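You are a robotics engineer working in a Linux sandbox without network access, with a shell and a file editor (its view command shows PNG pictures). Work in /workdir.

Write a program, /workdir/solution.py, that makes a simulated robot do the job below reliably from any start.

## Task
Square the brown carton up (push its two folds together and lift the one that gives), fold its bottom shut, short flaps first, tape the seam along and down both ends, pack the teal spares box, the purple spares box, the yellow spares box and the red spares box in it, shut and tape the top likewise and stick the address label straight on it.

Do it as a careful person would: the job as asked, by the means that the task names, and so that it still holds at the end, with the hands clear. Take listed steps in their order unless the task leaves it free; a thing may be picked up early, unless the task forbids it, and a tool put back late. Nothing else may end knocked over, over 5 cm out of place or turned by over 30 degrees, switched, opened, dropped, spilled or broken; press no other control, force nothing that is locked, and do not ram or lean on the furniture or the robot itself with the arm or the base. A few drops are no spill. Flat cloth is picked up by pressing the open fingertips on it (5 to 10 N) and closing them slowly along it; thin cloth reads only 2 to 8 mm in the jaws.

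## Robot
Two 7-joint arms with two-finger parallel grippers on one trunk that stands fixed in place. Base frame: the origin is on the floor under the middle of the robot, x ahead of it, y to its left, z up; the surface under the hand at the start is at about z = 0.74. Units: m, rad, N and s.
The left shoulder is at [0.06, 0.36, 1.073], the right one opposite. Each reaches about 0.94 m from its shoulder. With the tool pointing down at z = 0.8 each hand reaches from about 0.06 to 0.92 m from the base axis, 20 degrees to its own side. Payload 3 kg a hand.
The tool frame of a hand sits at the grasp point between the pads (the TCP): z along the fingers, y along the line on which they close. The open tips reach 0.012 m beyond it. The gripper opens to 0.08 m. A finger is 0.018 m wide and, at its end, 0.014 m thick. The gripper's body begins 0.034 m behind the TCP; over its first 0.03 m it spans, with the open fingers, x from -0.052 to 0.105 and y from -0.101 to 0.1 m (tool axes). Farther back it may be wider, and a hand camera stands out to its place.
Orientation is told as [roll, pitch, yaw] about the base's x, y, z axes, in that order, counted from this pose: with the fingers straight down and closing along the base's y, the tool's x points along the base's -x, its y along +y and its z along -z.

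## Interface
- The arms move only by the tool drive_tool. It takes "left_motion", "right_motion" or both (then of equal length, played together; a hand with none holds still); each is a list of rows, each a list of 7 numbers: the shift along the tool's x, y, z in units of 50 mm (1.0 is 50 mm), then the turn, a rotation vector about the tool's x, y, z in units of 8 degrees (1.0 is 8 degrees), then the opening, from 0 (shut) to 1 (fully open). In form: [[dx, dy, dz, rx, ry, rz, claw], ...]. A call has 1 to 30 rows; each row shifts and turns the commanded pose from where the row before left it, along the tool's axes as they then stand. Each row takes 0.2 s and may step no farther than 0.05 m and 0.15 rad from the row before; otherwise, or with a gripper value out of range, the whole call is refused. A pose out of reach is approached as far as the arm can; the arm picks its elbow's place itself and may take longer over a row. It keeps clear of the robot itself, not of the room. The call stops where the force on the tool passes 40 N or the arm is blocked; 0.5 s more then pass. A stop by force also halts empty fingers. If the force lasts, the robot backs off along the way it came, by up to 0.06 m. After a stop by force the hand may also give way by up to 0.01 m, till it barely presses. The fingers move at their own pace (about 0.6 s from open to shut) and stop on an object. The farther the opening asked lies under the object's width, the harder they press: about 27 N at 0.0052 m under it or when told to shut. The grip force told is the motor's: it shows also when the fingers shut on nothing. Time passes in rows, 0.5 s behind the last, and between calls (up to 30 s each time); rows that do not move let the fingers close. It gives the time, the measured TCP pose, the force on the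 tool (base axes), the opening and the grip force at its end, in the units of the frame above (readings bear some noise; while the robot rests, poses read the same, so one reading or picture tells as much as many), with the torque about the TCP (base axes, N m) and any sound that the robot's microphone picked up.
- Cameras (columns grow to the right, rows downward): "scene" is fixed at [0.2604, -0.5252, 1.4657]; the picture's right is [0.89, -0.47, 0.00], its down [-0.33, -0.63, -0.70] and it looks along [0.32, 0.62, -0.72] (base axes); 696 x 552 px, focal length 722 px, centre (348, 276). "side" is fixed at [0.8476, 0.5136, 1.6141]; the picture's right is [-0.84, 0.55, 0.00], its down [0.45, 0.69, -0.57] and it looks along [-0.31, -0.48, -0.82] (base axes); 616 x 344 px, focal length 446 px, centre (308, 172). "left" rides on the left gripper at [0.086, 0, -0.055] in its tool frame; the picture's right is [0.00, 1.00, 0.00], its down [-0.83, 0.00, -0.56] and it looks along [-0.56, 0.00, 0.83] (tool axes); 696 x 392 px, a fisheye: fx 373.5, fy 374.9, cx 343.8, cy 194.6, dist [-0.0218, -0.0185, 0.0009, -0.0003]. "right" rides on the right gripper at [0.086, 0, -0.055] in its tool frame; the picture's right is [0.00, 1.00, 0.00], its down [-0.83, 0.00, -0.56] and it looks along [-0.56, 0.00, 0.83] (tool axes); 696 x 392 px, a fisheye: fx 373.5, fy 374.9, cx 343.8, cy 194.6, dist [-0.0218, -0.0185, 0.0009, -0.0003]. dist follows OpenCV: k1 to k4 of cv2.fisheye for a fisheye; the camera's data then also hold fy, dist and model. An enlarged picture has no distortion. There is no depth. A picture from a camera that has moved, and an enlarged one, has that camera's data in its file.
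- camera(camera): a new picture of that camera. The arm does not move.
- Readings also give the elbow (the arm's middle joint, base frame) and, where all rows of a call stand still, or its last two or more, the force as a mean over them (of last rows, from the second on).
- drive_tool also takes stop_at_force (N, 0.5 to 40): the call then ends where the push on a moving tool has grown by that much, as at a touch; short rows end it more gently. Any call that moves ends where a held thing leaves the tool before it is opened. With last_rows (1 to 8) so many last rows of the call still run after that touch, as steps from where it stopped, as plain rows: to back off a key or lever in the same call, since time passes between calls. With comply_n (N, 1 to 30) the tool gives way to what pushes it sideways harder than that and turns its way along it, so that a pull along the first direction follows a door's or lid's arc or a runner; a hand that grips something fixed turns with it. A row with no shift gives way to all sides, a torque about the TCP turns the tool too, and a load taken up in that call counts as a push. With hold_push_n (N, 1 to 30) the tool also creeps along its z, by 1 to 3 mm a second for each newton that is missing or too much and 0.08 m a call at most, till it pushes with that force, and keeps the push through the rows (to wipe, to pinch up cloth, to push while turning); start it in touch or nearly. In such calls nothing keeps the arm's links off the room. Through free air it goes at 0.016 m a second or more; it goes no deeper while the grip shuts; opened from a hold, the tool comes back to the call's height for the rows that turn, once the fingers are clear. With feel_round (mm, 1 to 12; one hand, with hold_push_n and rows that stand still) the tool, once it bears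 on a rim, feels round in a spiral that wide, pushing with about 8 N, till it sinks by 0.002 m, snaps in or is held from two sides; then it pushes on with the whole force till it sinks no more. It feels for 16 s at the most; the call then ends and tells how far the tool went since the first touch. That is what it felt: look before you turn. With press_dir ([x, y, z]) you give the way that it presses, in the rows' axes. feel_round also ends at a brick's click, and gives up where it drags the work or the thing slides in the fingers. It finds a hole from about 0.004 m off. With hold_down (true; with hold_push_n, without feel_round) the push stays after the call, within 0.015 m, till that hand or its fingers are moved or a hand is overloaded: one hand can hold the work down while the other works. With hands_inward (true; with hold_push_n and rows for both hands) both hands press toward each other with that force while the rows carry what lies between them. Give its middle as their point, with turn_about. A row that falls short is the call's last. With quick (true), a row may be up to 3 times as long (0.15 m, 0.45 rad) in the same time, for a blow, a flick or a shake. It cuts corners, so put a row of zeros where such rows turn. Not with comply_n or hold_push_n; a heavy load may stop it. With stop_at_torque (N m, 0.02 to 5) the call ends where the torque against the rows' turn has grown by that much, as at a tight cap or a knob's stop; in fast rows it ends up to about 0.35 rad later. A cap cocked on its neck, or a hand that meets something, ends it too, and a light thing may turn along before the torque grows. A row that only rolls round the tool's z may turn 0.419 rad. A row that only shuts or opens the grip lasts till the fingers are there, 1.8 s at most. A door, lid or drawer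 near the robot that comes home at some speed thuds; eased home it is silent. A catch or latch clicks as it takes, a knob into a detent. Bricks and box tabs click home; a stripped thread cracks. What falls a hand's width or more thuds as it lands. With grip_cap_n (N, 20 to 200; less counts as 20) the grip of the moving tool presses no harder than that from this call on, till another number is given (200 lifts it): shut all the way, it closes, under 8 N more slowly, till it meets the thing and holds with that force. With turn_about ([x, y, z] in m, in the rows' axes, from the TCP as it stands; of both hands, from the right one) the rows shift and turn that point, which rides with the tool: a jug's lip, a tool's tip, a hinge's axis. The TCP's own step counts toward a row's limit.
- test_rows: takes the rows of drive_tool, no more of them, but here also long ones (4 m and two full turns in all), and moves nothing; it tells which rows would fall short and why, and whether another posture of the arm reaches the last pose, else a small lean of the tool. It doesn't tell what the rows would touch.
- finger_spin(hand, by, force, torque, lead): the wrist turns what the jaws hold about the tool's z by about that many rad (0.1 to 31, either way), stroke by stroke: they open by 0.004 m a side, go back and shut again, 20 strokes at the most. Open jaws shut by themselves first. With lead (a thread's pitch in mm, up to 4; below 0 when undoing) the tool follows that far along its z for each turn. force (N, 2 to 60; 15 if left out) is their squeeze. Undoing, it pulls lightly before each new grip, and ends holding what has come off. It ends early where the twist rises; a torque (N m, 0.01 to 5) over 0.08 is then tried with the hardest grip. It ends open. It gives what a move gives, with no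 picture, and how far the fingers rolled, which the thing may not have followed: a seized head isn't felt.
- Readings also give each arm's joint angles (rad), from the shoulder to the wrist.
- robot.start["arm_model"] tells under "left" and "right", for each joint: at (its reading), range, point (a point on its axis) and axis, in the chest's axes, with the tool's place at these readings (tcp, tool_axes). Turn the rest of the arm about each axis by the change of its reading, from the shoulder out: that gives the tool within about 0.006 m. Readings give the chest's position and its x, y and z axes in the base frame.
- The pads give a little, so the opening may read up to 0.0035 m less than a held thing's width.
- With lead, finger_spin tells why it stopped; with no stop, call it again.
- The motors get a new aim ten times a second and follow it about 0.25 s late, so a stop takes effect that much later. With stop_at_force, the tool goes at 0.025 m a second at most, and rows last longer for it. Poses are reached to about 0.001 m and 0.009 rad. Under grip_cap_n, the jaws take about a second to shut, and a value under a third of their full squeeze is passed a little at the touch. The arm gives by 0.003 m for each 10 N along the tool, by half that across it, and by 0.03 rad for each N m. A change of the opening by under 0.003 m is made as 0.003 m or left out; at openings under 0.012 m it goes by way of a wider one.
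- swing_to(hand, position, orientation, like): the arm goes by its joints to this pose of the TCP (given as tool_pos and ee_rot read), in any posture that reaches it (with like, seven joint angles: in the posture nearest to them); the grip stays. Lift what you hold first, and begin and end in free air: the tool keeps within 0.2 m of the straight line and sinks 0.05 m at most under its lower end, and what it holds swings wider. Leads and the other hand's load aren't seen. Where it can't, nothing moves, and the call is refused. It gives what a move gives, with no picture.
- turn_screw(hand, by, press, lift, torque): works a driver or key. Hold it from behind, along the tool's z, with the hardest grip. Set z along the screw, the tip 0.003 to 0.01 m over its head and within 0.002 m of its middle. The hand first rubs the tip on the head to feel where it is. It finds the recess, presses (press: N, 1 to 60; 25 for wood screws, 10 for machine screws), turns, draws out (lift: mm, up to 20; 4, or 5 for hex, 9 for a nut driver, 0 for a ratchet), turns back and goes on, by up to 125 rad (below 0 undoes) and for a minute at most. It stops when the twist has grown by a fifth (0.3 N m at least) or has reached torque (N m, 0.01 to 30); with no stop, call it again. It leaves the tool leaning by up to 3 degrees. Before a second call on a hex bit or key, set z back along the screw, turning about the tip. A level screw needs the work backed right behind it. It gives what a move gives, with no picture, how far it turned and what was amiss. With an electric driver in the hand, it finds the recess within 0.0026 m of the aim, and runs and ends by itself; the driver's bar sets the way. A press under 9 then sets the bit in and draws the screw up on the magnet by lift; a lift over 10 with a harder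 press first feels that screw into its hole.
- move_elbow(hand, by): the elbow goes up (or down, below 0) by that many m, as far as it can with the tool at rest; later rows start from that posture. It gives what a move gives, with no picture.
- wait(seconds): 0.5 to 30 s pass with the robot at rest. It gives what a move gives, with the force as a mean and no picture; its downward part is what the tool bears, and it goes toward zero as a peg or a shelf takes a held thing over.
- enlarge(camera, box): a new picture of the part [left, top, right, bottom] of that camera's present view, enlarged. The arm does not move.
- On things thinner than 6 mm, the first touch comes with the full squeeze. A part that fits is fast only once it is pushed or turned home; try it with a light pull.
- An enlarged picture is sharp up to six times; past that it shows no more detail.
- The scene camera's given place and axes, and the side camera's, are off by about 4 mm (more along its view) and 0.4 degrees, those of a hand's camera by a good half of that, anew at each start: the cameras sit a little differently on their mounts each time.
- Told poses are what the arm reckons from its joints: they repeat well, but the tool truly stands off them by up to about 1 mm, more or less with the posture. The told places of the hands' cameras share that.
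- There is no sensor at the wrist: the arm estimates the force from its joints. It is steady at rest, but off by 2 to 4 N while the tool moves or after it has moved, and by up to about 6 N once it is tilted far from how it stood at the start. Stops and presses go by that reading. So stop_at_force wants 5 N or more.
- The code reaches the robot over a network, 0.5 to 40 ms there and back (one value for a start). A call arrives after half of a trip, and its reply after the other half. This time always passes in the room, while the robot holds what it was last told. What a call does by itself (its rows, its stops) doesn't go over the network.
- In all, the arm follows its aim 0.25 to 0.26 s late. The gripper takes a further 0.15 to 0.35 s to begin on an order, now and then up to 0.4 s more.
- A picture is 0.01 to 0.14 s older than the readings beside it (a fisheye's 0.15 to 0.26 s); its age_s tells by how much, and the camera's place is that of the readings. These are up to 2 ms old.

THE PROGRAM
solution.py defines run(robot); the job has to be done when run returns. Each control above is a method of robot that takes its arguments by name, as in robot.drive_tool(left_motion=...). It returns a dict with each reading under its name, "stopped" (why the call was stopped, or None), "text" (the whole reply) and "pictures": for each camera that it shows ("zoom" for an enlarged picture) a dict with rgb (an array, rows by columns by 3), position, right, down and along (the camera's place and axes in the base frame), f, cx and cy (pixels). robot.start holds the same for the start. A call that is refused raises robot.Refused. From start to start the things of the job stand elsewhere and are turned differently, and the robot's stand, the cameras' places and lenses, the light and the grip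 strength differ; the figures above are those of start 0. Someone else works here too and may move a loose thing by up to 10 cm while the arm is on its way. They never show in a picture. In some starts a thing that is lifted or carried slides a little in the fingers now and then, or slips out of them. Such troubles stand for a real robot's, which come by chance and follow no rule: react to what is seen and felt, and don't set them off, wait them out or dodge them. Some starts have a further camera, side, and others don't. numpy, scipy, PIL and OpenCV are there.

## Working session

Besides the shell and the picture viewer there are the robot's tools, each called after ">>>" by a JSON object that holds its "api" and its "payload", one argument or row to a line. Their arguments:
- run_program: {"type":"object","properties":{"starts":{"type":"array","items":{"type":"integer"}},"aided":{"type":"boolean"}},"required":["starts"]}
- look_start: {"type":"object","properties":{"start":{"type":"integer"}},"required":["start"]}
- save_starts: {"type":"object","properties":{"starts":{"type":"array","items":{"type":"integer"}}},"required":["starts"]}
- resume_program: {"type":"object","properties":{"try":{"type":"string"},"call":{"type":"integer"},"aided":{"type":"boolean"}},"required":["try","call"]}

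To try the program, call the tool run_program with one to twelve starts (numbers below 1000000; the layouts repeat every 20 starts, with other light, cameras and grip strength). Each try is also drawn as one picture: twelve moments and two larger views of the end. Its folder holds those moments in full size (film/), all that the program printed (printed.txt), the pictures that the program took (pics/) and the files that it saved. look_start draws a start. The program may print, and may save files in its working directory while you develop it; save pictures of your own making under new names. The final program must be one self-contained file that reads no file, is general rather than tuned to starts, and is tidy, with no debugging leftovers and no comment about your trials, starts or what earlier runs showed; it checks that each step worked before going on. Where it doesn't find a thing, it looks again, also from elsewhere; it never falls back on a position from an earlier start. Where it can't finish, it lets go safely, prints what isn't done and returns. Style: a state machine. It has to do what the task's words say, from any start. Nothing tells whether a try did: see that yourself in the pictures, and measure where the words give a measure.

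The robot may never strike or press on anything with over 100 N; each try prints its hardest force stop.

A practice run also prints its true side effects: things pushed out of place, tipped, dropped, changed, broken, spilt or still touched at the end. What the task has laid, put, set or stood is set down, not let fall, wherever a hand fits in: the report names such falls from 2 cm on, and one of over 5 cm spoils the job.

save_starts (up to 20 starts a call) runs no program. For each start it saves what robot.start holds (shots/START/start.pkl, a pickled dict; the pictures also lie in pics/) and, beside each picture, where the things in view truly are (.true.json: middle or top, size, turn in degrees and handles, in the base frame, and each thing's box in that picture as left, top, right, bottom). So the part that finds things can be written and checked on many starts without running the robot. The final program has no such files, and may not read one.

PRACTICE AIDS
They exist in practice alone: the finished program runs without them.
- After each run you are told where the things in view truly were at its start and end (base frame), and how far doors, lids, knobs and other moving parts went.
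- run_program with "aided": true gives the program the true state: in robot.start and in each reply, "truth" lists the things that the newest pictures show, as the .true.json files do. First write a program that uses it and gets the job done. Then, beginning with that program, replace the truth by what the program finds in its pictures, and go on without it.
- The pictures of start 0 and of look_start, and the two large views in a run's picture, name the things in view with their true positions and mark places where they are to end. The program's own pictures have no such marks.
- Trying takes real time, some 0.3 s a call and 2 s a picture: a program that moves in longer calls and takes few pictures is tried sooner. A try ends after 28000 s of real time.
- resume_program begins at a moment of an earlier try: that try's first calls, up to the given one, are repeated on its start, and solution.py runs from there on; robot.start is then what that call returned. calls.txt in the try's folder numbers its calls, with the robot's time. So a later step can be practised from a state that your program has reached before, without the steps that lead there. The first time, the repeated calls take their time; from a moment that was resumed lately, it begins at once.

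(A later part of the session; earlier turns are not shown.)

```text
truly, parts that move: brown carton back wall turns from 90 (shut) to 0 (open) degrees: 178 at the start, 45 to 178 on the way, 91.2 at the end; brown carton back bottom flap turns from 90 (shut) to 0 (open) degrees: 0 at the start, -29.6 to 90.5 on the way, 90 at the end; brown carton right bottom flap turns from 90 (shut) to 0 (open) degrees: -0 at the start, -0 to 143.2 on the way, 89.7 at the end; brown carton right wall turns from 90 (shut) to 0 (open) degrees: 2 at the start, 2 to 135 on the way, 88.8 at the end; brown carton back top flap turns from 90 (shut) to 0 (open) degrees: 0 at the start, -36 to 90.4 on the way, 90 at the end; brown carton front bottom flap turns from 90 (shut) to 0 (open) degrees: 0 at the start, -27.5 to 90.5 on the way, 90 at the end; brown carton right top flap turns from 90 (shut) to 0 (open) degrees: -0 at the start, -0 to 150.5 on the way, 91.5 at the end; brown carton left bottom flap turns from 90 (shut) to 0 (open) degrees: 0 at the start, 0 to 159 on the way, 93.2 at the end

start 52: the program ran to its end; ended at 1129 s after 523 calls; force stops 0; side effects: none; picture: runs/096_start52/film.png
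truly, at the start (base frame, m): brown carton middle [0.523, -0.035, 0.742], turned -90.0 degrees; teal spares box middle [0.401, 0.171, 0.76], turned 20.0 degrees; brown carton inside top [0.478, -0.035, 0.823], turned -90.0 degrees; purple spares box middle [0.551, 0.214, 0.761], turned 110.0 degrees; yellow spares box middle [0.401, 0.345, 0.756], turned -150.0 degrees; red spares box middle [0.631, 0.319, 0.752], turned 86.0 degrees; address label middle [0.68, 0.215, 0.815], turned -90.0 degrees; label feeder middle [0.706, 0.215, 0.777], turned -90.0 degrees; brown carton left bottom flap middle [0.436, -0.005, 0.748], turned to 0.0 degrees (shut 90.0, open 0.0); brown carton front bottom flap middle [0.432, -0.035, 0.742], turned to 0.0 degrees (shut 90.0, open 0.0); brown carton left wall middle [0.523, -0.005, 0.748], turned to 2.0 degrees (shut 90.0, open 0.0); brown carton back bottom flap middle [0.432, -0.195, 0.751], turned to 0.0 degrees (shut 90.0, open 0.0); brown carton back wall middle [0.523, -0.195, 0.751], turned to 178.0 degrees (shut 90.0, open 0.0); brown carton right bottom flap middle [0.436, -0.225, 0.745], turned to -0.0 degrees (shut 90.0, open 0.0); brown carton left top flap middle [0.61, -0.005, 0.748], turned to 0.0 degrees (shut 90.0, open 0.0); brown carton right wall middle [0.523, -0.225, 0.745], turned to 2.0 degrees (shut 90.0, open 0.0)
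truly, at the end (base frame, m): brown carton middle [0.491, -0.022, 0.792], turned 28.0 degrees; teal spares box middle [0.549, -0.125, 0.763], turned 29.0 degrees; brown carton inside top [0.53, -0.094, 0.748], turned 28.0 degrees; purple spares box middle [0.51, -0.058, 0.764], turned -152.0 degrees; red spares box middle [0.51, -0.056, 0.798], turned -152.0 degrees; address label middle [0.517, -0.055, 0.845], turned -62.0 degrees; brown carton back top flap middle [0.552, -0.129, 0.843], turned to 90.2 degrees (shut 90.0, open 0.0); brown carton left top flap middle [0.468, -0.127, 0.837], turned to 93.1 degrees (shut 90.0, open 0.0); brown carton back wall middle [0.571, -0.164, 0.792], turned to 91.0 degrees (shut 90.0, open 0.0); brown carton front top flap middle [0.51, -0.057, 0.843], turned to 90.4 degrees (shut 90.0, open 0.0); red tape gun middle [0.554, -0.437, 0.769], turned 11.0 degrees; brown carton left wall middle [0.433, -0.147, 0.792], turned to 89.0 degrees (shut 90.0, open 0.0); brown carton right top flap middle [0.594, -0.06, 0.836], turned to 93.8 degrees (shut 90.0, open 0.0); label feeder middle [0.706, 0.215, 0.777], turned -90.0 degrees; brown carton back bottom flap middle [0.552, -0.129, 0.742], turned to 90.0 degrees (shut 90.0, open 0.0); brown carton left bottom flap middle [0.468, -0.127, 0.747], turned to 92.4 degrees (shut 90.0, open 0.0)
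truly, parts that move: brown carton left bottom flap turns from 90 (shut) to 0 (open) degrees: 0 at the start, 0 to 157.5 on the way, 92.4 at the end; brown carton front bottom flap turns from 90 (shut) to 0 (open) degrees: 0 at the start, -27.8 to 90.6 on the way, 90 at the end; brown carton left wall turns from 90 (shut) to 0 (open) degrees: 2 at the start, 2 to 135 on the way, 89 at the end; brown carton back bottom flap turns from 90 (shut) to 0 (open) degrees: 0 at the start, -28 to 90.6 on the way, 90 at the end; brown carton back wall turns from 90 (shut) to 0 (open) degrees: 178 at the start, 45 to 178 on the way, 91 at the end; brown carton right bottom flap turns from 90 (shut) to 0 (open) degrees: -0 at the start, -0 to 145.9 on the way, 89.7 at the end; brown carton left top flap turns from 90 (shut) to 0 (open) degrees: 0 at the start, 0 to 153 on the way, 93.1 at the end; brown carton right wall turns from 90 (shut) to 0 (open) degrees: 2 at the start, 2 to 135 on the way, 89 at the end

start 58: the program ran to its end; ended at 1379 s after 695 calls; force stops 0; side effects: none; picture: runs/096_start58/film.png
truly, at the start (base frame, m): brown carton middle [0.637, -0.087, 0.742], turned -89.0 degrees; teal spares box middle [0.471, 0.066, 0.76], turned 126.0 degrees; brown carton inside top [0.592, -0.089, 0.823], turned -89.0 degrees; purple spares box middle [0.481, 0.22, 0.761], turned -166.0 degrees; yellow spares box middle [0.599, 0.223, 0.756], turned -24.0 degrees; red spares box middle [0.633, 0.122, 0.752], turned -127.0 degrees; address label middle [0.738, 0.206, 0.815], turned -74.0 degrees; brown carton back bottom flap middle [0.549, -0.25, 0.751], turned to 0.0 degrees (shut 90.0, open 0.0); brown carton right bottom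 flap middle [0.554, -0.28, 0.745], turned to -0.0 degrees (shut 90.0, open 0.0); label feeder middle [0.763, 0.213, 0.777], turned -74.0 degrees; brown carton back wall middle [0.64, -0.247, 0.751], turned to 178.0 degrees (shut 90.0, open 0.0); brown carton right wall middle [0.641, -0.278, 0.745], turned to 2.0 degrees (shut 90.0, open 0.0); brown carton front bottom flap middle [0.545, -0.09, 0.742], turned to 0.0 degrees (shut 90.0, open 0.0); brown carton left bottom flap middle [0.548, -0.059, 0.748], turned to 0.0 degrees (shut 90.0, open 0.0); brown carton back top flap middle [0.732, -0.245, 0.751], turned to 0.0 degrees (shut 90.0, open 0.0); brown carton left wall middle [0.636, -0.057, 0.748], turned to 2.0 degrees (shut 90.0, open 0.0)
truly, at the end (base frame, m): brown carton middle [0.494, -0.017, 0.792], turned 28.0 degrees; teal spares box middle [0.553, -0.122, 0.763], turned -152.0 degrees; brown carton inside top [0.532, -0.089, 0.748], turned 28.0 degrees; purple spares box middle [0.515, -0.053, 0.764], turned 28.0 degrees; yellow spares box middle [0.552, -0.12, 0.799], turned -62.0 degrees; red spares box middle [0.515, -0.051, 0.798], turned 28.0 degrees; address label middle [0.738, 0.206, 0.815], turned -74.0 degrees; brown carton back top flap middle [0.555, -0.124, 0.843], turned to 90.2 degrees (shut 90.0, open 0.0); brown carton left top flap middle [0.47, -0.121, 0.837], turned to 92.4 degrees (shut 90.0, open 0.0); brown carton back wall middle [0.574, -0.16, 0.792], turned to 91.5 degrees (shut 90.0, open 0.0); red tape gun middle [0.648, -0.314, 0.767], turned -94.0 degrees; brown carton front top flap middle [0.513, -0.053, 0.843], turned to 90.4 degrees (shut 90.0, open 0.0); brown carton left wall middle [0.435, -0.141, 0.792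], turned to 88.5 degrees (shut 90.0, open 0.0); brown carton right top flap middle [0.597, -0.056, 0.838], turned to 91.1 degrees (shut 90.0, open 0.0); brown carton back bottom flap middle [0.555, -0.124, 0.742], turned to 90.0 degrees (shut 90.0, open 0.0); brown carton left bottom flap middle [0.471, -0.121, 0.745], turned to 89.7 degrees (shut 90.0, open 0.0)
truly, parts that move: brown carton back bottom flap turns from 90 (shut) to 0 (open) degrees: 0 at the start, -27.8 to 90.5 on the way, 90 at the end; brown carton right bottom flap turns from 90 (shut) to 0 (open) degrees: -0 at the start, -0 to 154.8 on the way, 90.7 at the end; brown carton back wall turns from 90 (shut) to 0 (open) degrees: 178 at the start, 45 to 178 on the way, 91.5 at the end; brown carton right wall turns from 90 (shut) to 0 (open) degrees: 2 at the start, 2 to 135 on the way, 88.5 at the end; brown carton front bottom flap turns from 90 (shut) to 0 (open) degrees: 0 at the start, -28.2 to 90.4 on the way, 90 at the end; brown carton left bottom flap turns from 90 (shut) to 0 (open) degrees: 0 at the start, 0 to 147.9 on the way, 89.7 at the end; brown carton back top flap turns from 90 (shut) to 0 (open) degrees: 0 at the start, -36.5 to 90.4 on the way, 90.2 at the end; brown carton left wall turns from 90 (shut) to 0 (open) degrees: 2 at the start, 2 to 135 on the way, 88.5 at the end
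pack: the left hand did not get hold of the thing
tape: stopped in row 16 (right hand): the held thing left the tool; the commanded pose is now the measured one
tape: not found: Gun
tape: not found: Gun
tape: not found: Gun
tape: not found: Gun
tape: not found: Gun
Not done: tape its top, stick the label on
```

```bash
cd /workdir && ls && wc -l src/*.py && ls runs | tail -20
```

```text
dev
pics
runs
shots
solution.py
src
start0
v
    3 src/build.py
  265 src/p1_base.py
  297 src/p2_vision.py
  274 src/p3_things.py
  411 src/p4_poses.py
  692 src/p5_job.py
 1942 total
093_start28
093_start29
093_start33
093_start34
093_start35
093_start36
093_start37
093_start39
094_start36
095_start28
096_start29
096_start36
096_start40
096_start44
096_start46
096_start47
096_start50
096_start51
096_start52
096_start58
```

```bash
cd /workdir && cat src/p1_base.py
```

```text
"""Square up, tape, pack and label a folding carton with two arms.

The job is a state machine (class Job). Things are found with the hand cameras,
by fitting the outlines of simple solids to the pictures, and each state checks
its result by sight, force or sound before it names the next one.
"""
import copy
from collections import Counter, namedtuple
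from itertools import islice, product

import cv2
import numpy as np
from scipy.spatial.transform import Rotation

# ------------------------------------------------------------------ geometry

HANDS = ('left', 'right')
SIDE = {'left': 1, 'right': -1}
TABLE = 0.74
UP = np.array([0.0, 0.0, 1.0])
DOWN = np.diag([-1.0, 1.0, -1.0])       # tool axes with the fingers straight down
TIP = 0.012                             # from the TCP to the fingertips
OPENING = 0.08
TRAVEL_HEIGHT = 1.07                    # of the TCP: above all that stands on the table

Goal = namedtuple('Goal', 'p R grip', defaults=(None, None, None))


def vec(*values):
    return np.array(values, float)


def sin(degrees):
    return np.sin(np.radians(degrees))


def cos(degrees):
    return np.cos(np.radians(degrees))


def rx(a):
    return np.array([[1, 0, 0], [0, cos(a), -sin(a)], [0, sin(a), cos(a)]])


def ry(a):
    return np.array([[cos(a), 0, sin(a)], [0, 1, 0], [-sin(a), 0, cos(a)]])


def rz(a):
    return np.array([[cos(a), -sin(a), 0], [sin(a), cos(a), 0], [0, 0, 1]])


def wrap(angle, period=360):
    return (angle + period / 2) % period - period / 2


def easy_yaw(hand, p):
    """The tool's yaw at p that has the wrist in the middle of its range."""
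    s = SIDE[hand]
    return 1.2 * np.degrees(np.arctan2(p[1] - s * 0.36, p[0] - 0.06)) - s * 45


def twist(hand, goal):
    """How far a tool is turned about the vertical, counted within the range of its wrist."""
    *_, z, w = Rotation.from_matrix(goal[1] @ DOWN).as_quat()
    middle = easy_yaw(hand, goal[0])
    return middle + wrap(np.degrees(2 * np.arctan2(z, w)) - middle)


def degrees(rotation):
    return np.degrees(rotation.magnitude())


def apart(a, b):
    """A distance between two poses, in which a degree counts as 2 mm."""
    return np.linalg.norm(a[0] - b[0]) + 0.002 * degrees(Rotation.from_matrix(a[1].T @ b[1]))


def overhead(hand, p):
    """The place at travelling height over p, or near it where the arm is not folded or stretched."""
    shoulder = vec(0.06, SIDE[hand] * 0.36, max(p[2], TRAVEL_HEIGHT))
    outward = vec(p[0], p[1], shoulder[2]) - shoulder
    distance = np.linalg.norm(outward)
    return shoulder + outward * np.clip(distance, 0.43, 0.67) / distance


def unstretched(hand, goal):
    """The goal, drawn towards the shoulder if the arm would be stretched there."""
    outward = goal.p - 0.207 * goal.R[:, 2] - vec(0.06, SIDE[hand] * 0.36, TRAVEL_HEIGHT)
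    x, y, z = outward @ goal.R
    excess = max(np.hypot(np.hypot(x, y) - 0.088, z) - 0.67, 0)
    return goal._replace(p=goal.p - excess * outward / np.linalg.norm(outward))


def at_height(p, z):
    return vec(p[0], p[1], z)


class Frame:
    """An upright frame: frame(x, y, z) is that point in base coordinates."""

    def __init__(self, x, y, yaw, z=TABLE):
        self.origin = vec(x, y, z)
        self.yaw = yaw
        self.R = rz(yaw)

    def __call__(self, x=0.0, y=0.0, z=0.0):
        return self.origin + self.R @ vec(x, y, z)

    def moved(self, x=0.0, y=0.0, z=0.0):
        x, y, z = self(x, y, z)
        return Frame(x, y, self.yaw, z)

    def to_base(self, points):
        return points @ self.R.T + self.origin

    def to_local(self, points):
        return (points - self.origin) @ self.R


def between(a, b, u):
    x, y, z = a.origin + u * (b.origin - a.origin)
    return Frame(x, y, a.yaw + u * (b.yaw - a.yaw), z)


def astray(frame, place):
    return np.linalg.norm(frame.origin - place.origin) > 0.04 or abs(frame.yaw - place.yaw) > 10


class Trouble(Exception):
    """A step did not go as planned."""


# ---------------------------------------------------------------------- arms

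class Arms:
    """Turns goals in the base frame into the rows of drive_tool."""

    USUAL_JOINTS = vec(0.2, -0.2, -0.1, 2.2, 0.0, 1.1, 0.1)

    def __init__(self, robot):
        self.robot = robot
        self.reading = robot.start
        self.aim = {hand: self.pose(hand) for hand in HANDS}
        self.grip = {hand: min(1.0, self.width(hand) / OPENING) for hand in HANDS}
        self.heard = ''
        self.way_back = {}              # after a stop: goals a little way back on the path

    def pose(self, hand):
        turn = Rotation.from_euler('xyz', self.reading[hand + '_ee_rot']).as_matrix()
        return np.array(self.reading[hand + '_tool_pos']), turn @ DOWN

    def force(self, hand):
        return np.array(self.reading[hand + '_force'])

    def torque(self, hand):
        return np.array(self.reading[hand + '_wrist_torque'])

    def width(self, hand):
        return self.reading[hand + '_grip_width']

    def joints(self, hand):
        return np.array(self.reading[hand + '_joint angles'])

    def note(self, reply):
        self.reading = reply
        self.heard += ''.join(line for line in reply['text'].split('\n')
                              if line.startswith('heard'))

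    def trail(self, goals, step, turn):
        """For each hand, its goals row by row; the hands pass their k-th goals together."""
        trails = {hand: [Goal(*self.aim[hand], self.grip[hand])] for hand in goals}
        for k in range(max(map(len, goals.values()))):
            legs, count = {}, 1
            for hand, path in goals.items():
                start = trails[hand][-1]
                p, R, grip = (old if new is None else new
                              for old, new in zip(start, path[min(k, len(path) - 1)]))
                shift, spin = p - start.p, Rotation.from_matrix(start.R.T @ R)
                legs[hand] = start, shift, spin, float(grip)
                count = max(count, np.linalg.norm(shift) / step, degrees(spin) / turn)
            for hand, (start, shift, spin, grip) in legs.items():
                trails[hand] += [Goal(start.p + u * shift, start.R @ (spin ** u).as_matrix(), grip)
                                 for u in np.linspace(0, 1, int(np.ceil(count - 1e-6)) + 1)[1:]]
        return trails

    @staticmethod
    def row(start, end):
        spin = Rotation.from_matrix(start.R.T @ end.R).as_rotvec(degrees=True)
        return [*(start.R.T @ (end.p - start.p) / 0.05).tolist(), *(spin / 8).tolist(), end.grip]

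    def move(self, left=None, right=None, step=0.04, turn=7.0, hold=0, touch=None):
        """Go through the goals. With touch (N), stop there and return True."""
        goals = {hand: path if isinstance(path, list) else [path]
                 for hand, path in zip(HANDS, (left, right)) if path is not None}
        trails = {hand: trail + trail[-1:] * hold
                  for hand, trail in self.trail(goals, step, turn).items()}
        options = {} if touch is None else {'stop_at_force': touch}
        self.way_back = {}
        for first in range(0, max(map(len, trails.values())) - 1, 30):
            parts = {hand: trail[first:first + 31] for hand, trail in trails.items()}
            self.note(self.robot.drive_tool(**options, **{
                hand + '_motion': list(map(self.row, part, part[1:]))
                for hand, part in parts.items()}))
            for hand, part in parts.items():
                self.aim[hand], self.grip[hand] = part[-1][:2], part[-1].grip
            stopped = self.reading['stopped']
            if stopped or 'out of reach' in self.reading['text']:
                self.settle(*goals)
                if touch and stopped and 'limit' not in stopped and 'blocked' not in stopped:
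                    return True
                for hand, trail in trails.items():
                    gaps = [apart(goal, self.aim[hand]) for goal in trail[:first + 31]]
                    behind = [goal for goal, gap in zip(trail[:np.argmin(gaps) + 1], gaps)
                              if gap > 0.03] or trail[:1]
                    self.way_back[hand] = Goal(*behind[-1][:2])
                raise Trouble(stopped or 'a pose was out of reach')
        return False

    def go(self, hand, path, **options):
        return self.move(**{hand: path}, **options)

    def both(self, pairs, **options):
        """Move along a list of (left goal, right goal)."""
        return self.move([a for a, _ in pairs], [b for _, b in pairs], **options)

    def shifted(self, hand, shift):
        return Goal(self.aim[hand][0] + shift)

    def settle(self, *hands):
        """Count the next moves from where the hands really are."""
        for hand in hands:
            self.aim[hand] = self.pose(hand)

    def wait(self, seconds):
        self.note(self.robot.wait(seconds=seconds))

    def travel(self, left=None, right=None, **options):
        """Go up, across and down to the goals, turning the wrist the way that it can."""
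        paths = {}
        for hand, goal in zip(HANDS, (left, right)):
            if goal is not None:
                p, R = self.aim[hand]
                start, end = overhead(hand, p), overhead(hand, goal.p)
                midway = rz((twist(hand, (p, R)) + twist(hand, goal)) / 2) @ DOWN
                paths[hand] = [Goal(start), Goal((start + end) / 2, midway),
                               goal._replace(p=end), goal]
        self.move(**paths, **options)

    def rest(self, *hands):
        """Take empty hands up and to their own sides, with the arms in the usual posture."""
        for hand in hands:
            s, p = SIDE[hand], self.aim[hand][0]
            place = vec(0.54, s * 0.3, TRAVEL_HEIGHT + 0.02)
            usual = self.USUAL_JOINTS * vec(s, 1, s, 1, s, 1, 1)
            if p[2] < TRAVEL_HEIGHT - 0.005:
                self.go(hand, Goal(overhead(hand, p)))
            if apart(self.aim[hand], (place, DOWN)) > 0.01:
                self.note(self.robot.swing_to(hand=hand, position=place.tolist(),
                                              orientation=[0.0] * 3, like=usual.tolist()))
                self.settle(hand)
                if self.reading['stopped']:
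                    raise Trouble(self.reading['stopped'])
```

```bash
cd /workdir && cat src/p5_job.py | head -420
```

```text
# ------------------------------------------------------------------- the job

FOUND = 0.55                            # the share of an outline that has to be seen
SURE = 0.75                             # the share that spares a search
LONG_ANGLES = (-14, 5, 25, 50, 88)      # at which a long flap is looked for
USUAL_PLACE = Frame(0.535, -0.09, 27)   # where both arms reach all round the carton
TAPE_LEG = 0.042                        # how far the tape goes down each end
PILE_LIMIT = 0.09                       # higher boxes would keep the flaps from shutting
LABEL_OFFSET = 0.039                    # the label's middle lies this far beside the seam
STEPS = ('square the carton up', 'fold its bottom shut', 'tape its bottom', 'pack the boxes',
         'fold its top shut', 'tape its top', 'stick the label on')
MOST_VISITS = {'clear': 18, 'pack': 7, 'tape': 6}   # without progress; 5 for the other states


class Job:
    """The state machine: each state is a method that returns the next one."""

    def __init__(self, robot):
        self.robot = robot
        self.arms = Arms(robot)
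        self.eyes = {hand: Eye() for hand in HANDS}
        self.carton, self.label = FlatCarton(), Label()
        self.leaflet, self.wall, self.gun = Leaflet(), Wall(), Gun()
        self.boxes = [Box(colour, size) for colour, size in BOX_SIZES.items()]
        self.place = USUAL_PLACE
        self.gun_place = None           # where the gun is put down
        self.parked = 0.0               # how far that is to the right of where it belongs
        self.piles = {-1: 0.0, 1: 0.0}  # the heights of the boxes in each half of the carton
        self.held = None
        self.done = 0                   # how many of the STEPS
        self.visits = Counter()

    def run(self):
        state = self.survey
        while state:
            name = state.__name__
            visit = name, self.done // 3, len(self.boxes)
            self.visits[visit] += 1
            if self.visits[visit] > MOST_VISITS.get(name, 5):
                break
            try:
                state = state()
                self.arms.rest(*HANDS)
            except (Trouble, self.robot.Refused) as trouble:
                print(f'{name}: {trouble}')
                if not self.let_go():
                    break
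        if self.done < len(STEPS):
            print('Not done:', ', '.join(STEPS[self.done:]))

    def let_go(self):
        """Put down what is held and take both hands away; False if that fails."""
        arms = self.arms
        for attempt in range(4):
            try:
                arms.wait(1.5)
                arms.settle(*HANDS)
                if self.held and arms.width(self.held.hand) < 0.005:
                    self.held.thing.dropped, self.held, arms.way_back = True, None, {}
                if attempt % 2 == 0:
                    if arms.way_back:
                        arms.move(**arms.way_back, step=0.01, hold=3)
                    arms.move(**{hand: backed(Goal(*arms.aim[hand]), 0.025) for hand in HANDS
                                 if not (self.held and self.held.hand == hand)}, step=0.01)
                if self.held:
                    self.put_down(self.gun_place if self.held.thing is self.gun else self.held.thing)
                arms.rest(*HANDS)
                return True
            except (Trouble, self.robot.Refused) as trouble:
                print(f'letting go: {trouble}')
        return False

    # ---- looking

    def shoot(self, *hands):
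        return [View(self.robot.camera(camera=hand)['pictures'][hand], self.eyes[hand],
                     self.arms.pose(hand), self.arms.width(hand)) for hand in hands]

    def look(self, **goals):
        self.arms.travel(**{hand: unstretched(hand, goal) for hand, goal in goals.items()}, hold=1)
        return self.shoot(*goals)

    def overview(self, yaw=0):
        views = []
        for ahead, tilt in ((-0.06, 2), (0.13, 20)):
            views += self.look(**{
                hand: viewpoint(Frame(0.55, s * 0.26, yaw)(ahead), 0.53 / cos(tilt), yaw, tilt)
                for hand, s in SIDE.items()})
        return views

    def find(self, thing, views):
        """Fit a thing where it was, else search near there, then everywhere; True if found."""
        if isinstance(thing, Box) and thing.dropped:
            found = [box for box in thing.stances() if self.find(box, views)]
            if found:
                vars(thing).update(vars(max(found, key=lambda box: box.support)))
            return bool(found)
        before = thing.values.copy()
        for radius in (0, 0.13, 3):
            allowed = around(before, radius)
            if isinstance(thing, Box):
                allowed &= ~around(self.gun.frame(*ROLL), 0.07) & ~around(self.gun.frame(-0.09), 0.08)
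            if allowed.any():
                thing.search(views, allowed)
            fit([thing], views)
            if thing.support > (FOUND if radius and not thing.dropped else SURE):
                return True
        thing.values[:] = thing.prior[:] = before
        return False

    def still_there(self, thing, views):
        """Refine a thing's place from close by; True if it has not been moved."""
        before = thing.values.copy()
        fit([thing], views, reaches=(12, 6, 6))
        shift = thing.values - before
        return thing.support > FOUND and np.hypot(*shift[:2]) < 0.008 and abs(shift[2]) < 6

    def locate(self, *things):
        """Find things on the table, looking from other sides for those that are missed."""
        for yaw in (0, 70, -70):
            views = self.overview(yaw)
            things = [thing for thing in things if not self.find(thing, views)]
            if not things:
                return
        raise Trouble('not found: ' + ', '.join(type(thing).__name__ for thing in things))

    def look_at_carton(self, *guesses):
        """See which of the guesses the carton is, where it is, and how its flaps stand."""
        views, frame = [], self.carton.frame
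        for swing in (35, -25):
            views += self.look(**{
                hand: viewpoint(frame(z=guesses[0].middle), 0.45, frame.yaw - s * 90 - swing, 32)
                for hand, s in SIDE.items()})
            found = [guess for guess in guesses if self.find(guess, views)]
            if found:
                self.carton = carton = max(found, key=lambda guess: guess.support)
                if isinstance(carton, Carton) and not carton.lying:
                    for k, angles in ((6, LONG_ANGLES), (7, LONG_ANGLES), (4, (0, 88)), (5, (0, 88))):
                        try_values(carton, views, k, angles, margin=200)
                    fit([carton], views)
                return carton
        raise Trouble('the carton is not as it should be')

    def look_at_flaps(self, *angles):
        """Look at the standing carton, whose flaps should have one of these (short, long) angles."""
        frame, shut = self.carton.frame, self.carton.shut
        return self.look_at_carton(*(Carton(frame, False, shut, *pair) for pair in angles))

    def come_to_carton(self, left, right):
        """Travel to goals near the carton, and see that it is still there."""
        self.arms.travel(left, right, hold=1)
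        if not self.still_there(copy.deepcopy(self.carton), self.shoot(*HANDS)):
            raise Trouble('the carton has moved')

    # ---- picking and placing

    def reach_down(self, hand, grasp):
        arms = self.arms
        arms.settle(hand)
        arms.go(hand, backed(grasp, 0.07))
        if arms.go(hand, grasp, step=0.01, hold=1, touch=12):
            raise Trouble('the fingers met something on the way down')

    def pick_up(self, hand, thing, grasp, width):
        """Shut the fingers on a thing of that width and lift it."""
        arms = self.arms
        arms.go(hand, grasp._replace(grip=0.0), hold=4)
        if not width - 0.005 < arms.width(hand) < width + 0.003:
            arms.go(hand, [grasp, grasp], hold=3)
            raise Trouble(f'the {hand} hand did not get hold of the thing')
        self.held = Held(thing, hand, grasp, width)
        self.check_hold()
        arms.go(hand, lifting(thing, grasp), step=0.015, turn=5.0)

    def check_hold(self, *views):
        """See that the held thing is still there, and how it has slid in the fingers."""
        held = self.held
        if self.arms.width(held.hand) < 0.005:
            raise Trouble(f'the {held.hand} hand has lost what it held')
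        views = [*views, *self.shoot(held.hand)]
        before, held.pose = held.values.copy(), self.arms.pose(held.hand)
        held.spread[0] = 0.0001 if held.thing is self.gun and len(views) == 1 else 0.005
        for turn in (0, 20, -20, 40, -40):
            held.values[:] = held.prior[:] = before + (0, 0, 0, turn, 0)
            fit([held], views, reaches=(24, 12, 6, 3))
            if held.support > FOUND:
                return
        held.values[:] = before

    def put_down(self, place):
        """Set the held thing down so that it lies like place, a thing of its kind."""
        arms, held = self.arms, self.held
        grasp = carried(held.grasp, held.thing, place)
        way = lifting(place, grasp)[::-1]
        above = way[0]._replace(p=way[0].p + 0.03 * UP)
        here = arms.aim[held.hand][0]
        if held.thing is not self.gun:
            arms.travel(left=above, hold=1)
        elif np.hypot(*(here - above.p)[:2]) > 0.16:
            arms.go('right', [Goal(at_height(here, GUN_HEIGHT)), GUN_ALOFT, above], hold=1)
        else:
            arms.go('right', above, hold=1)
        self.check_hold()
        arms.go(held.hand, [held.corrected(goal) for goal in way[:-1]], step=0.015, turn=5.0)
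        arms.go(held.hand, held.corrected(grasp), step=0.005, hold=2, touch=12)
        arms.go(held.hand, Goal(grip=grasp.grip), hold=3)
        self.held = None
        held.thing.values[:] = held.thing.prior[:] = place.values
        held.thing.dropped = False
        arms.go(held.hand, backed(Goal(*arms.aim[held.hand]), 0.08), step=0.02)

    def take_box(self, box, packing, obstacles):
        """Take a box with the left hand, after a last look at it."""
        grasp = best_grasp(box, packing, obstacles)
        if grasp is None:
            raise Trouble(f'no room for the hand at the {box.colour} box')
        before = copy.deepcopy(box)
        box.failed_grasps.append(grasp)
        if not self.still_there(box, self.look(left=backed(grasp, 0.13)._replace(grip=1.0))):
            raise Trouble(f'the {box.colour} box has moved')
        grasp = carried(grasp, before, box)
        self.reach_down('left', grasp)
        self.pick_up('left', box, grasp, box.size[abs(box.frame.R.T @ grasp.R[:, 1]).argmax()])
        box.failed_grasps = []

    def take_gun(self):
        """Take the gun with a finger against its roll, which keeps it from prying the jaws open."""
        arms, gun = self.arms, self.gun
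        views = self.look(right=viewpoint(gun.frame(-0.02), 0.3, gun.frame.yaw + 90, 8))
        if not self.still_there(gun, views):
            self.locate(gun)
            raise Trouble('the tape gun has moved')
        if not self.still_there(gun, views + self.look(right=on_handle(gun, -0.012, 0.2, 1.0))):
            raise Trouble('the tape gun has moved')
        if not gun.dropped:
            self.gun_place = Gun(*gun.values)
        self.reach_down('right', on_handle(gun, -0.012))
        arms.go('right', Goal(grip=0.34), hold=3)
        arms.go('right', on_handle(gun, 0.005, grip=0.34), step=0.004, hold=1)
        gun.values[:2] = gun.frame(0.005)[:2]
        self.pick_up('right', gun, on_handle(gun), 0.023)

    def shift_gun(self, distance):
        """Set the gun down that much further to the right."""
        self.take_gun()
        self.gun_place.values[1] -= distance
        self.parked += distance
        self.put_down(self.gun_place)

    # ---- making room

    def fixed(self):
        return [self.label, self.leaflet, self.wall]

    def others(self, box):
        return [*self.fixed(), self.gun, *(other for other in self.boxes if other is not box)]

    def stages(self, place):
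        """The carton at a working place: on its open top, on its side and upright."""
        return (Carton(place, lying=False, shut=False),
                Carton(Frame(*place.origin[:2], 8), lying=True, shut=True),
                Carton(place, lying=False, shut=True, long=-15))

    def work_sweep(self, place):
        """Points of the room that the work at a place needs once the carton stands."""
        inverted, lying, upright = self.stages(place)
        taping = gun_at(upright.top, HALF_LENGTH + 0.03, -TAPE_LEG, -8)
        return np.concatenate([LAY_DOWN.sweep(inverted, lying), SET_UPRIGHT.sweep(lying, upright),
                               gun_points(taping), hand_points([beside_seam(upright.top, 0)])])

    def choose_place(self):
        """The working place nearest to the usual one that keeps clear of the fixed things."""
        def merit(shift):
            place = Frame(*(USUAL_PLACE.origin[:2] + shift), USUAL_PLACE.yaw)
            room = min(clearance(self.work_sweep(place), self.fixed()),
                       clearance(hand_points(label_pinch(self.label)), self.stages(place)[2:]))
            return min(room, 0.015) - 0.05 * np.hypot(*shift), *place.origin[:2]
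        _, x, y = max(map(merit, product((0, -0.025, -0.05), np.arange(-0.08, 0.03, 0.02))))
        return Frame(x, y, USUAL_PLACE.yaw)

    def opening_sweep(self, flat):
        """Points of the room that squaring the carton and standing it up need."""
        standing = STAND_UP.sweep(Carton(flat, lying=True, shut=False), self.stages(self.place)[0])
        return np.concatenate([squaring_sweep(flat), standing,
                               body_points(FlatCarton(*flat.origin[:2], flat.yaw))])

    def make_room(self, points):
        """Move the gun or one box out of the way; False if that would not help."""
        if clearance(points, [self.gun]) < ROOM / 2:
            for distance in np.arange(0.02, 0.15, 0.01):
                if clearance(points, [Gun(*(self.gun.values - vec(0, distance, 0)))]) > 2 * ROOM:
                    break
            self.shift_gun(distance)
            return True
        room = Room(points, self.carton, self.stages(self.place)[2], [*self.fixed(), self.gun])
        move = room.next_move(self.boxes)
        if move and move.drag:
            self.drag(left=move.drag)
        elif move:
            self.take_box(move.box, False, [self.carton, *self.others(move.box)])
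            self.put_down(move.moved)
        return move is not None

    def drag(self, **ways):
        """Press the fingertips on a thing and draw it along; each hand has a list of goals."""
        def short_of(k, distance):
            return {hand: backed(way[k], distance) for hand, way in ways.items()}
        self.arms.travel(**short_of(0, 0.05))
        self.arms.move(**short_of(0, 0.008), step=0.01, hold=1)
        self.arms.move(**ways, step=0.004, turn=1.0, hold=1)
        self.arms.move(**short_of(-1, 0.05), step=0.02)

    # ---- states

    def survey(self):
        """Find all things, and learn from several views how the cameras sit."""
        things = [self.carton, self.label, self.leaflet, self.gun, *self.boxes]
        views = self.overview()
        self.wall.measure(views[::2])
        for thing in things:
            self.find(thing, views)
        for yaw in (-75, 85):
            views += self.look(left=viewpoint(vec(0.58, 0.22, TABLE), 0.38, yaw, 10),
                               right=viewpoint(vec(0.58, -0.3, TABLE), 0.38, yaw, 10))
        missed = [thing for thing in things if not self.find(thing, views)]
        seen = [thing for thing in things if thing not in missed + [self.leaflet]]
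        fit(seen, views, self.eyes.values(), (10, 6, 4, 3))
        fit([self.leaflet], views)
        if missed:
            self.locate(*missed)
        self.place = self.choose_place()
        return self.clear

    def clear(self):
        """Make room round the flat carton and at the working place, and draw it straight."""
        self.locate(self.carton, self.gun, *self.boxes)
        flat = self.carton.frame
        for obstacles in (self.fixed(), self.fixed() + self.boxes):
            target = flat
            if not -8 < flat.yaw < 16 or clearance(self.opening_sweep(flat), obstacles) < ROOM / 2:
                target = next((place for place in flat_places(flat)
                               if clearance(self.opening_sweep(place), obstacles) > 2 * ROOM), flat)
            midway = between(flat, target, 0.5)
            points = np.concatenate([body_points(FlatCarton(*midway.origin[:2], midway.yaw)),
                                     self.opening_sweep(target), self.work_sweep(self.place)])
            if self.make_room(points):
                return self.clear
            if clearance(points, self.boxes) > 0:
                break
        if target is flat:
            return self.square
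        self.drag(**{hand: [on_flat(s, flat), on_flat(s, target)] for hand, s in SIDE.items()})
        return self.clear

    def square(self):
        """Push the two folds together, lift the one that gives, and bend it past square."""
        arms = self.arms
        arms.travel(*squaring_approach(self.carton.frame)[0], hold=1)
        for lower in (False, True):
            if not self.still_there(self.carton, self.shoot(*HANDS)):
                return self.clear
            if not lower:
                flat = self.carton.frame
                arms.settle(*HANDS)
                arms.both(squaring_approach(flat)[1:2], hold=1)
        if arms.both(squaring_approach(flat)[2:], step=0.01, hold=1, touch=12):
            return self.clear
        arms.both(squaring_arc(flat, [2]), step=0.003, hold=1)
        arms.both(squaring_arc(flat, np.linspace(2, 20, 13)[1:]), hold=2)
        arms.both(squaring_arc(flat, np.linspace(20, OVERBEND, 27)[1:]), hold=2)
        arms.wait(25)
        arms.wait(25)
        arms.both(squaring_lay_down(flat), hold=2)
        arms.both(squaring_release(flat)[:1], step=0.004, hold=2)
        arms.both(squaring_release(flat)[1:], step=0.02)
        return self.stand_up

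    def clasp(self, beside):
        """Press both hands on the carton's long walls; beside(gap) gives their goals."""
        arms = self.arms
        if arms.both([beside(0.025)], step=0.02, hold=1, touch=12):
            raise Trouble('the hands met something beside the carton')
        arms.both([beside(0.003)], step=0.01, hold=2)
        free = arms.force('left') - arms.force('right')
        arms.both([beside(-0.005)], step=0.002, hold=2)
        if abs((arms.force('left') - arms.force('right') - free) @ self.carton.frame.R[:, 1]) < 4:
            raise Trouble('the carton is not between the hands')

    def shift_carton(self, place):
        """Lift the standing carton a little between both hands and set it down at place."""
        arms, start = self.arms, self.carton.top
        end = Frame(*place.origin[:2], place.yaw, start.origin[2])
        arms.rest(*HANDS)
        arms.both([pair(on_side, start, 0.025, above) for above in (0.16, 0.06)])
        self.clasp(lambda gap: pair(on_side, start, gap))
        arms.both([pair(on_side, between(start, end, u), -0.005, 0.008) for u in np.linspace(0, 1, 7)],
                  step=0.008, turn=3.0, hold=1)
        arms.both([pair(on_side, end, -0.005)], step=0.003, hold=2)
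        arms.both([pair(on_side, end, 0.025), pair(on_side, end, 0.025, 0.08)], step=0.012)
        self.carton.values[:3] = *place.origin[:2], place.yaw

    def turn_over(self, turn, end):
        """Take the carton between both hands and set it down a quarter turn on."""
        arms, start = self.arms, self.carton
        arms.rest(*HANDS)
        arms.both([pair(over_side, start)])
        arms.both([turn.at(start, 0, 0.025, 0.08, max(turn.swing, -20)), turn.at(start, 0, 0.025, 0.06)])
        self.clasp(lambda gap: turn.at(start, 0, gap))
        arms.both(turn.carry(start, end, -0.005), step=0.015, hold=1)
        arms.both([turn.at(end, 90, -0.005)], step=0.003, hold=2)
        arms.both([turn.at(end, 90, 0.025), turn.at(end, 90, 0.03, 0.06)], step=0.012)
        self.carton = end
        arms.both([pair(over_side, end)])

    def stand_up(self):
        """Stand the squared carton on its open top."""
        frame = self.carton.frame
        carton = self.look_at_carton(Carton(frame, lying=True, shut=False),
                                     Carton(frame, lying=False, shut=False),
                                     FlatCarton(*frame.origin[:2], frame.yaw))
```

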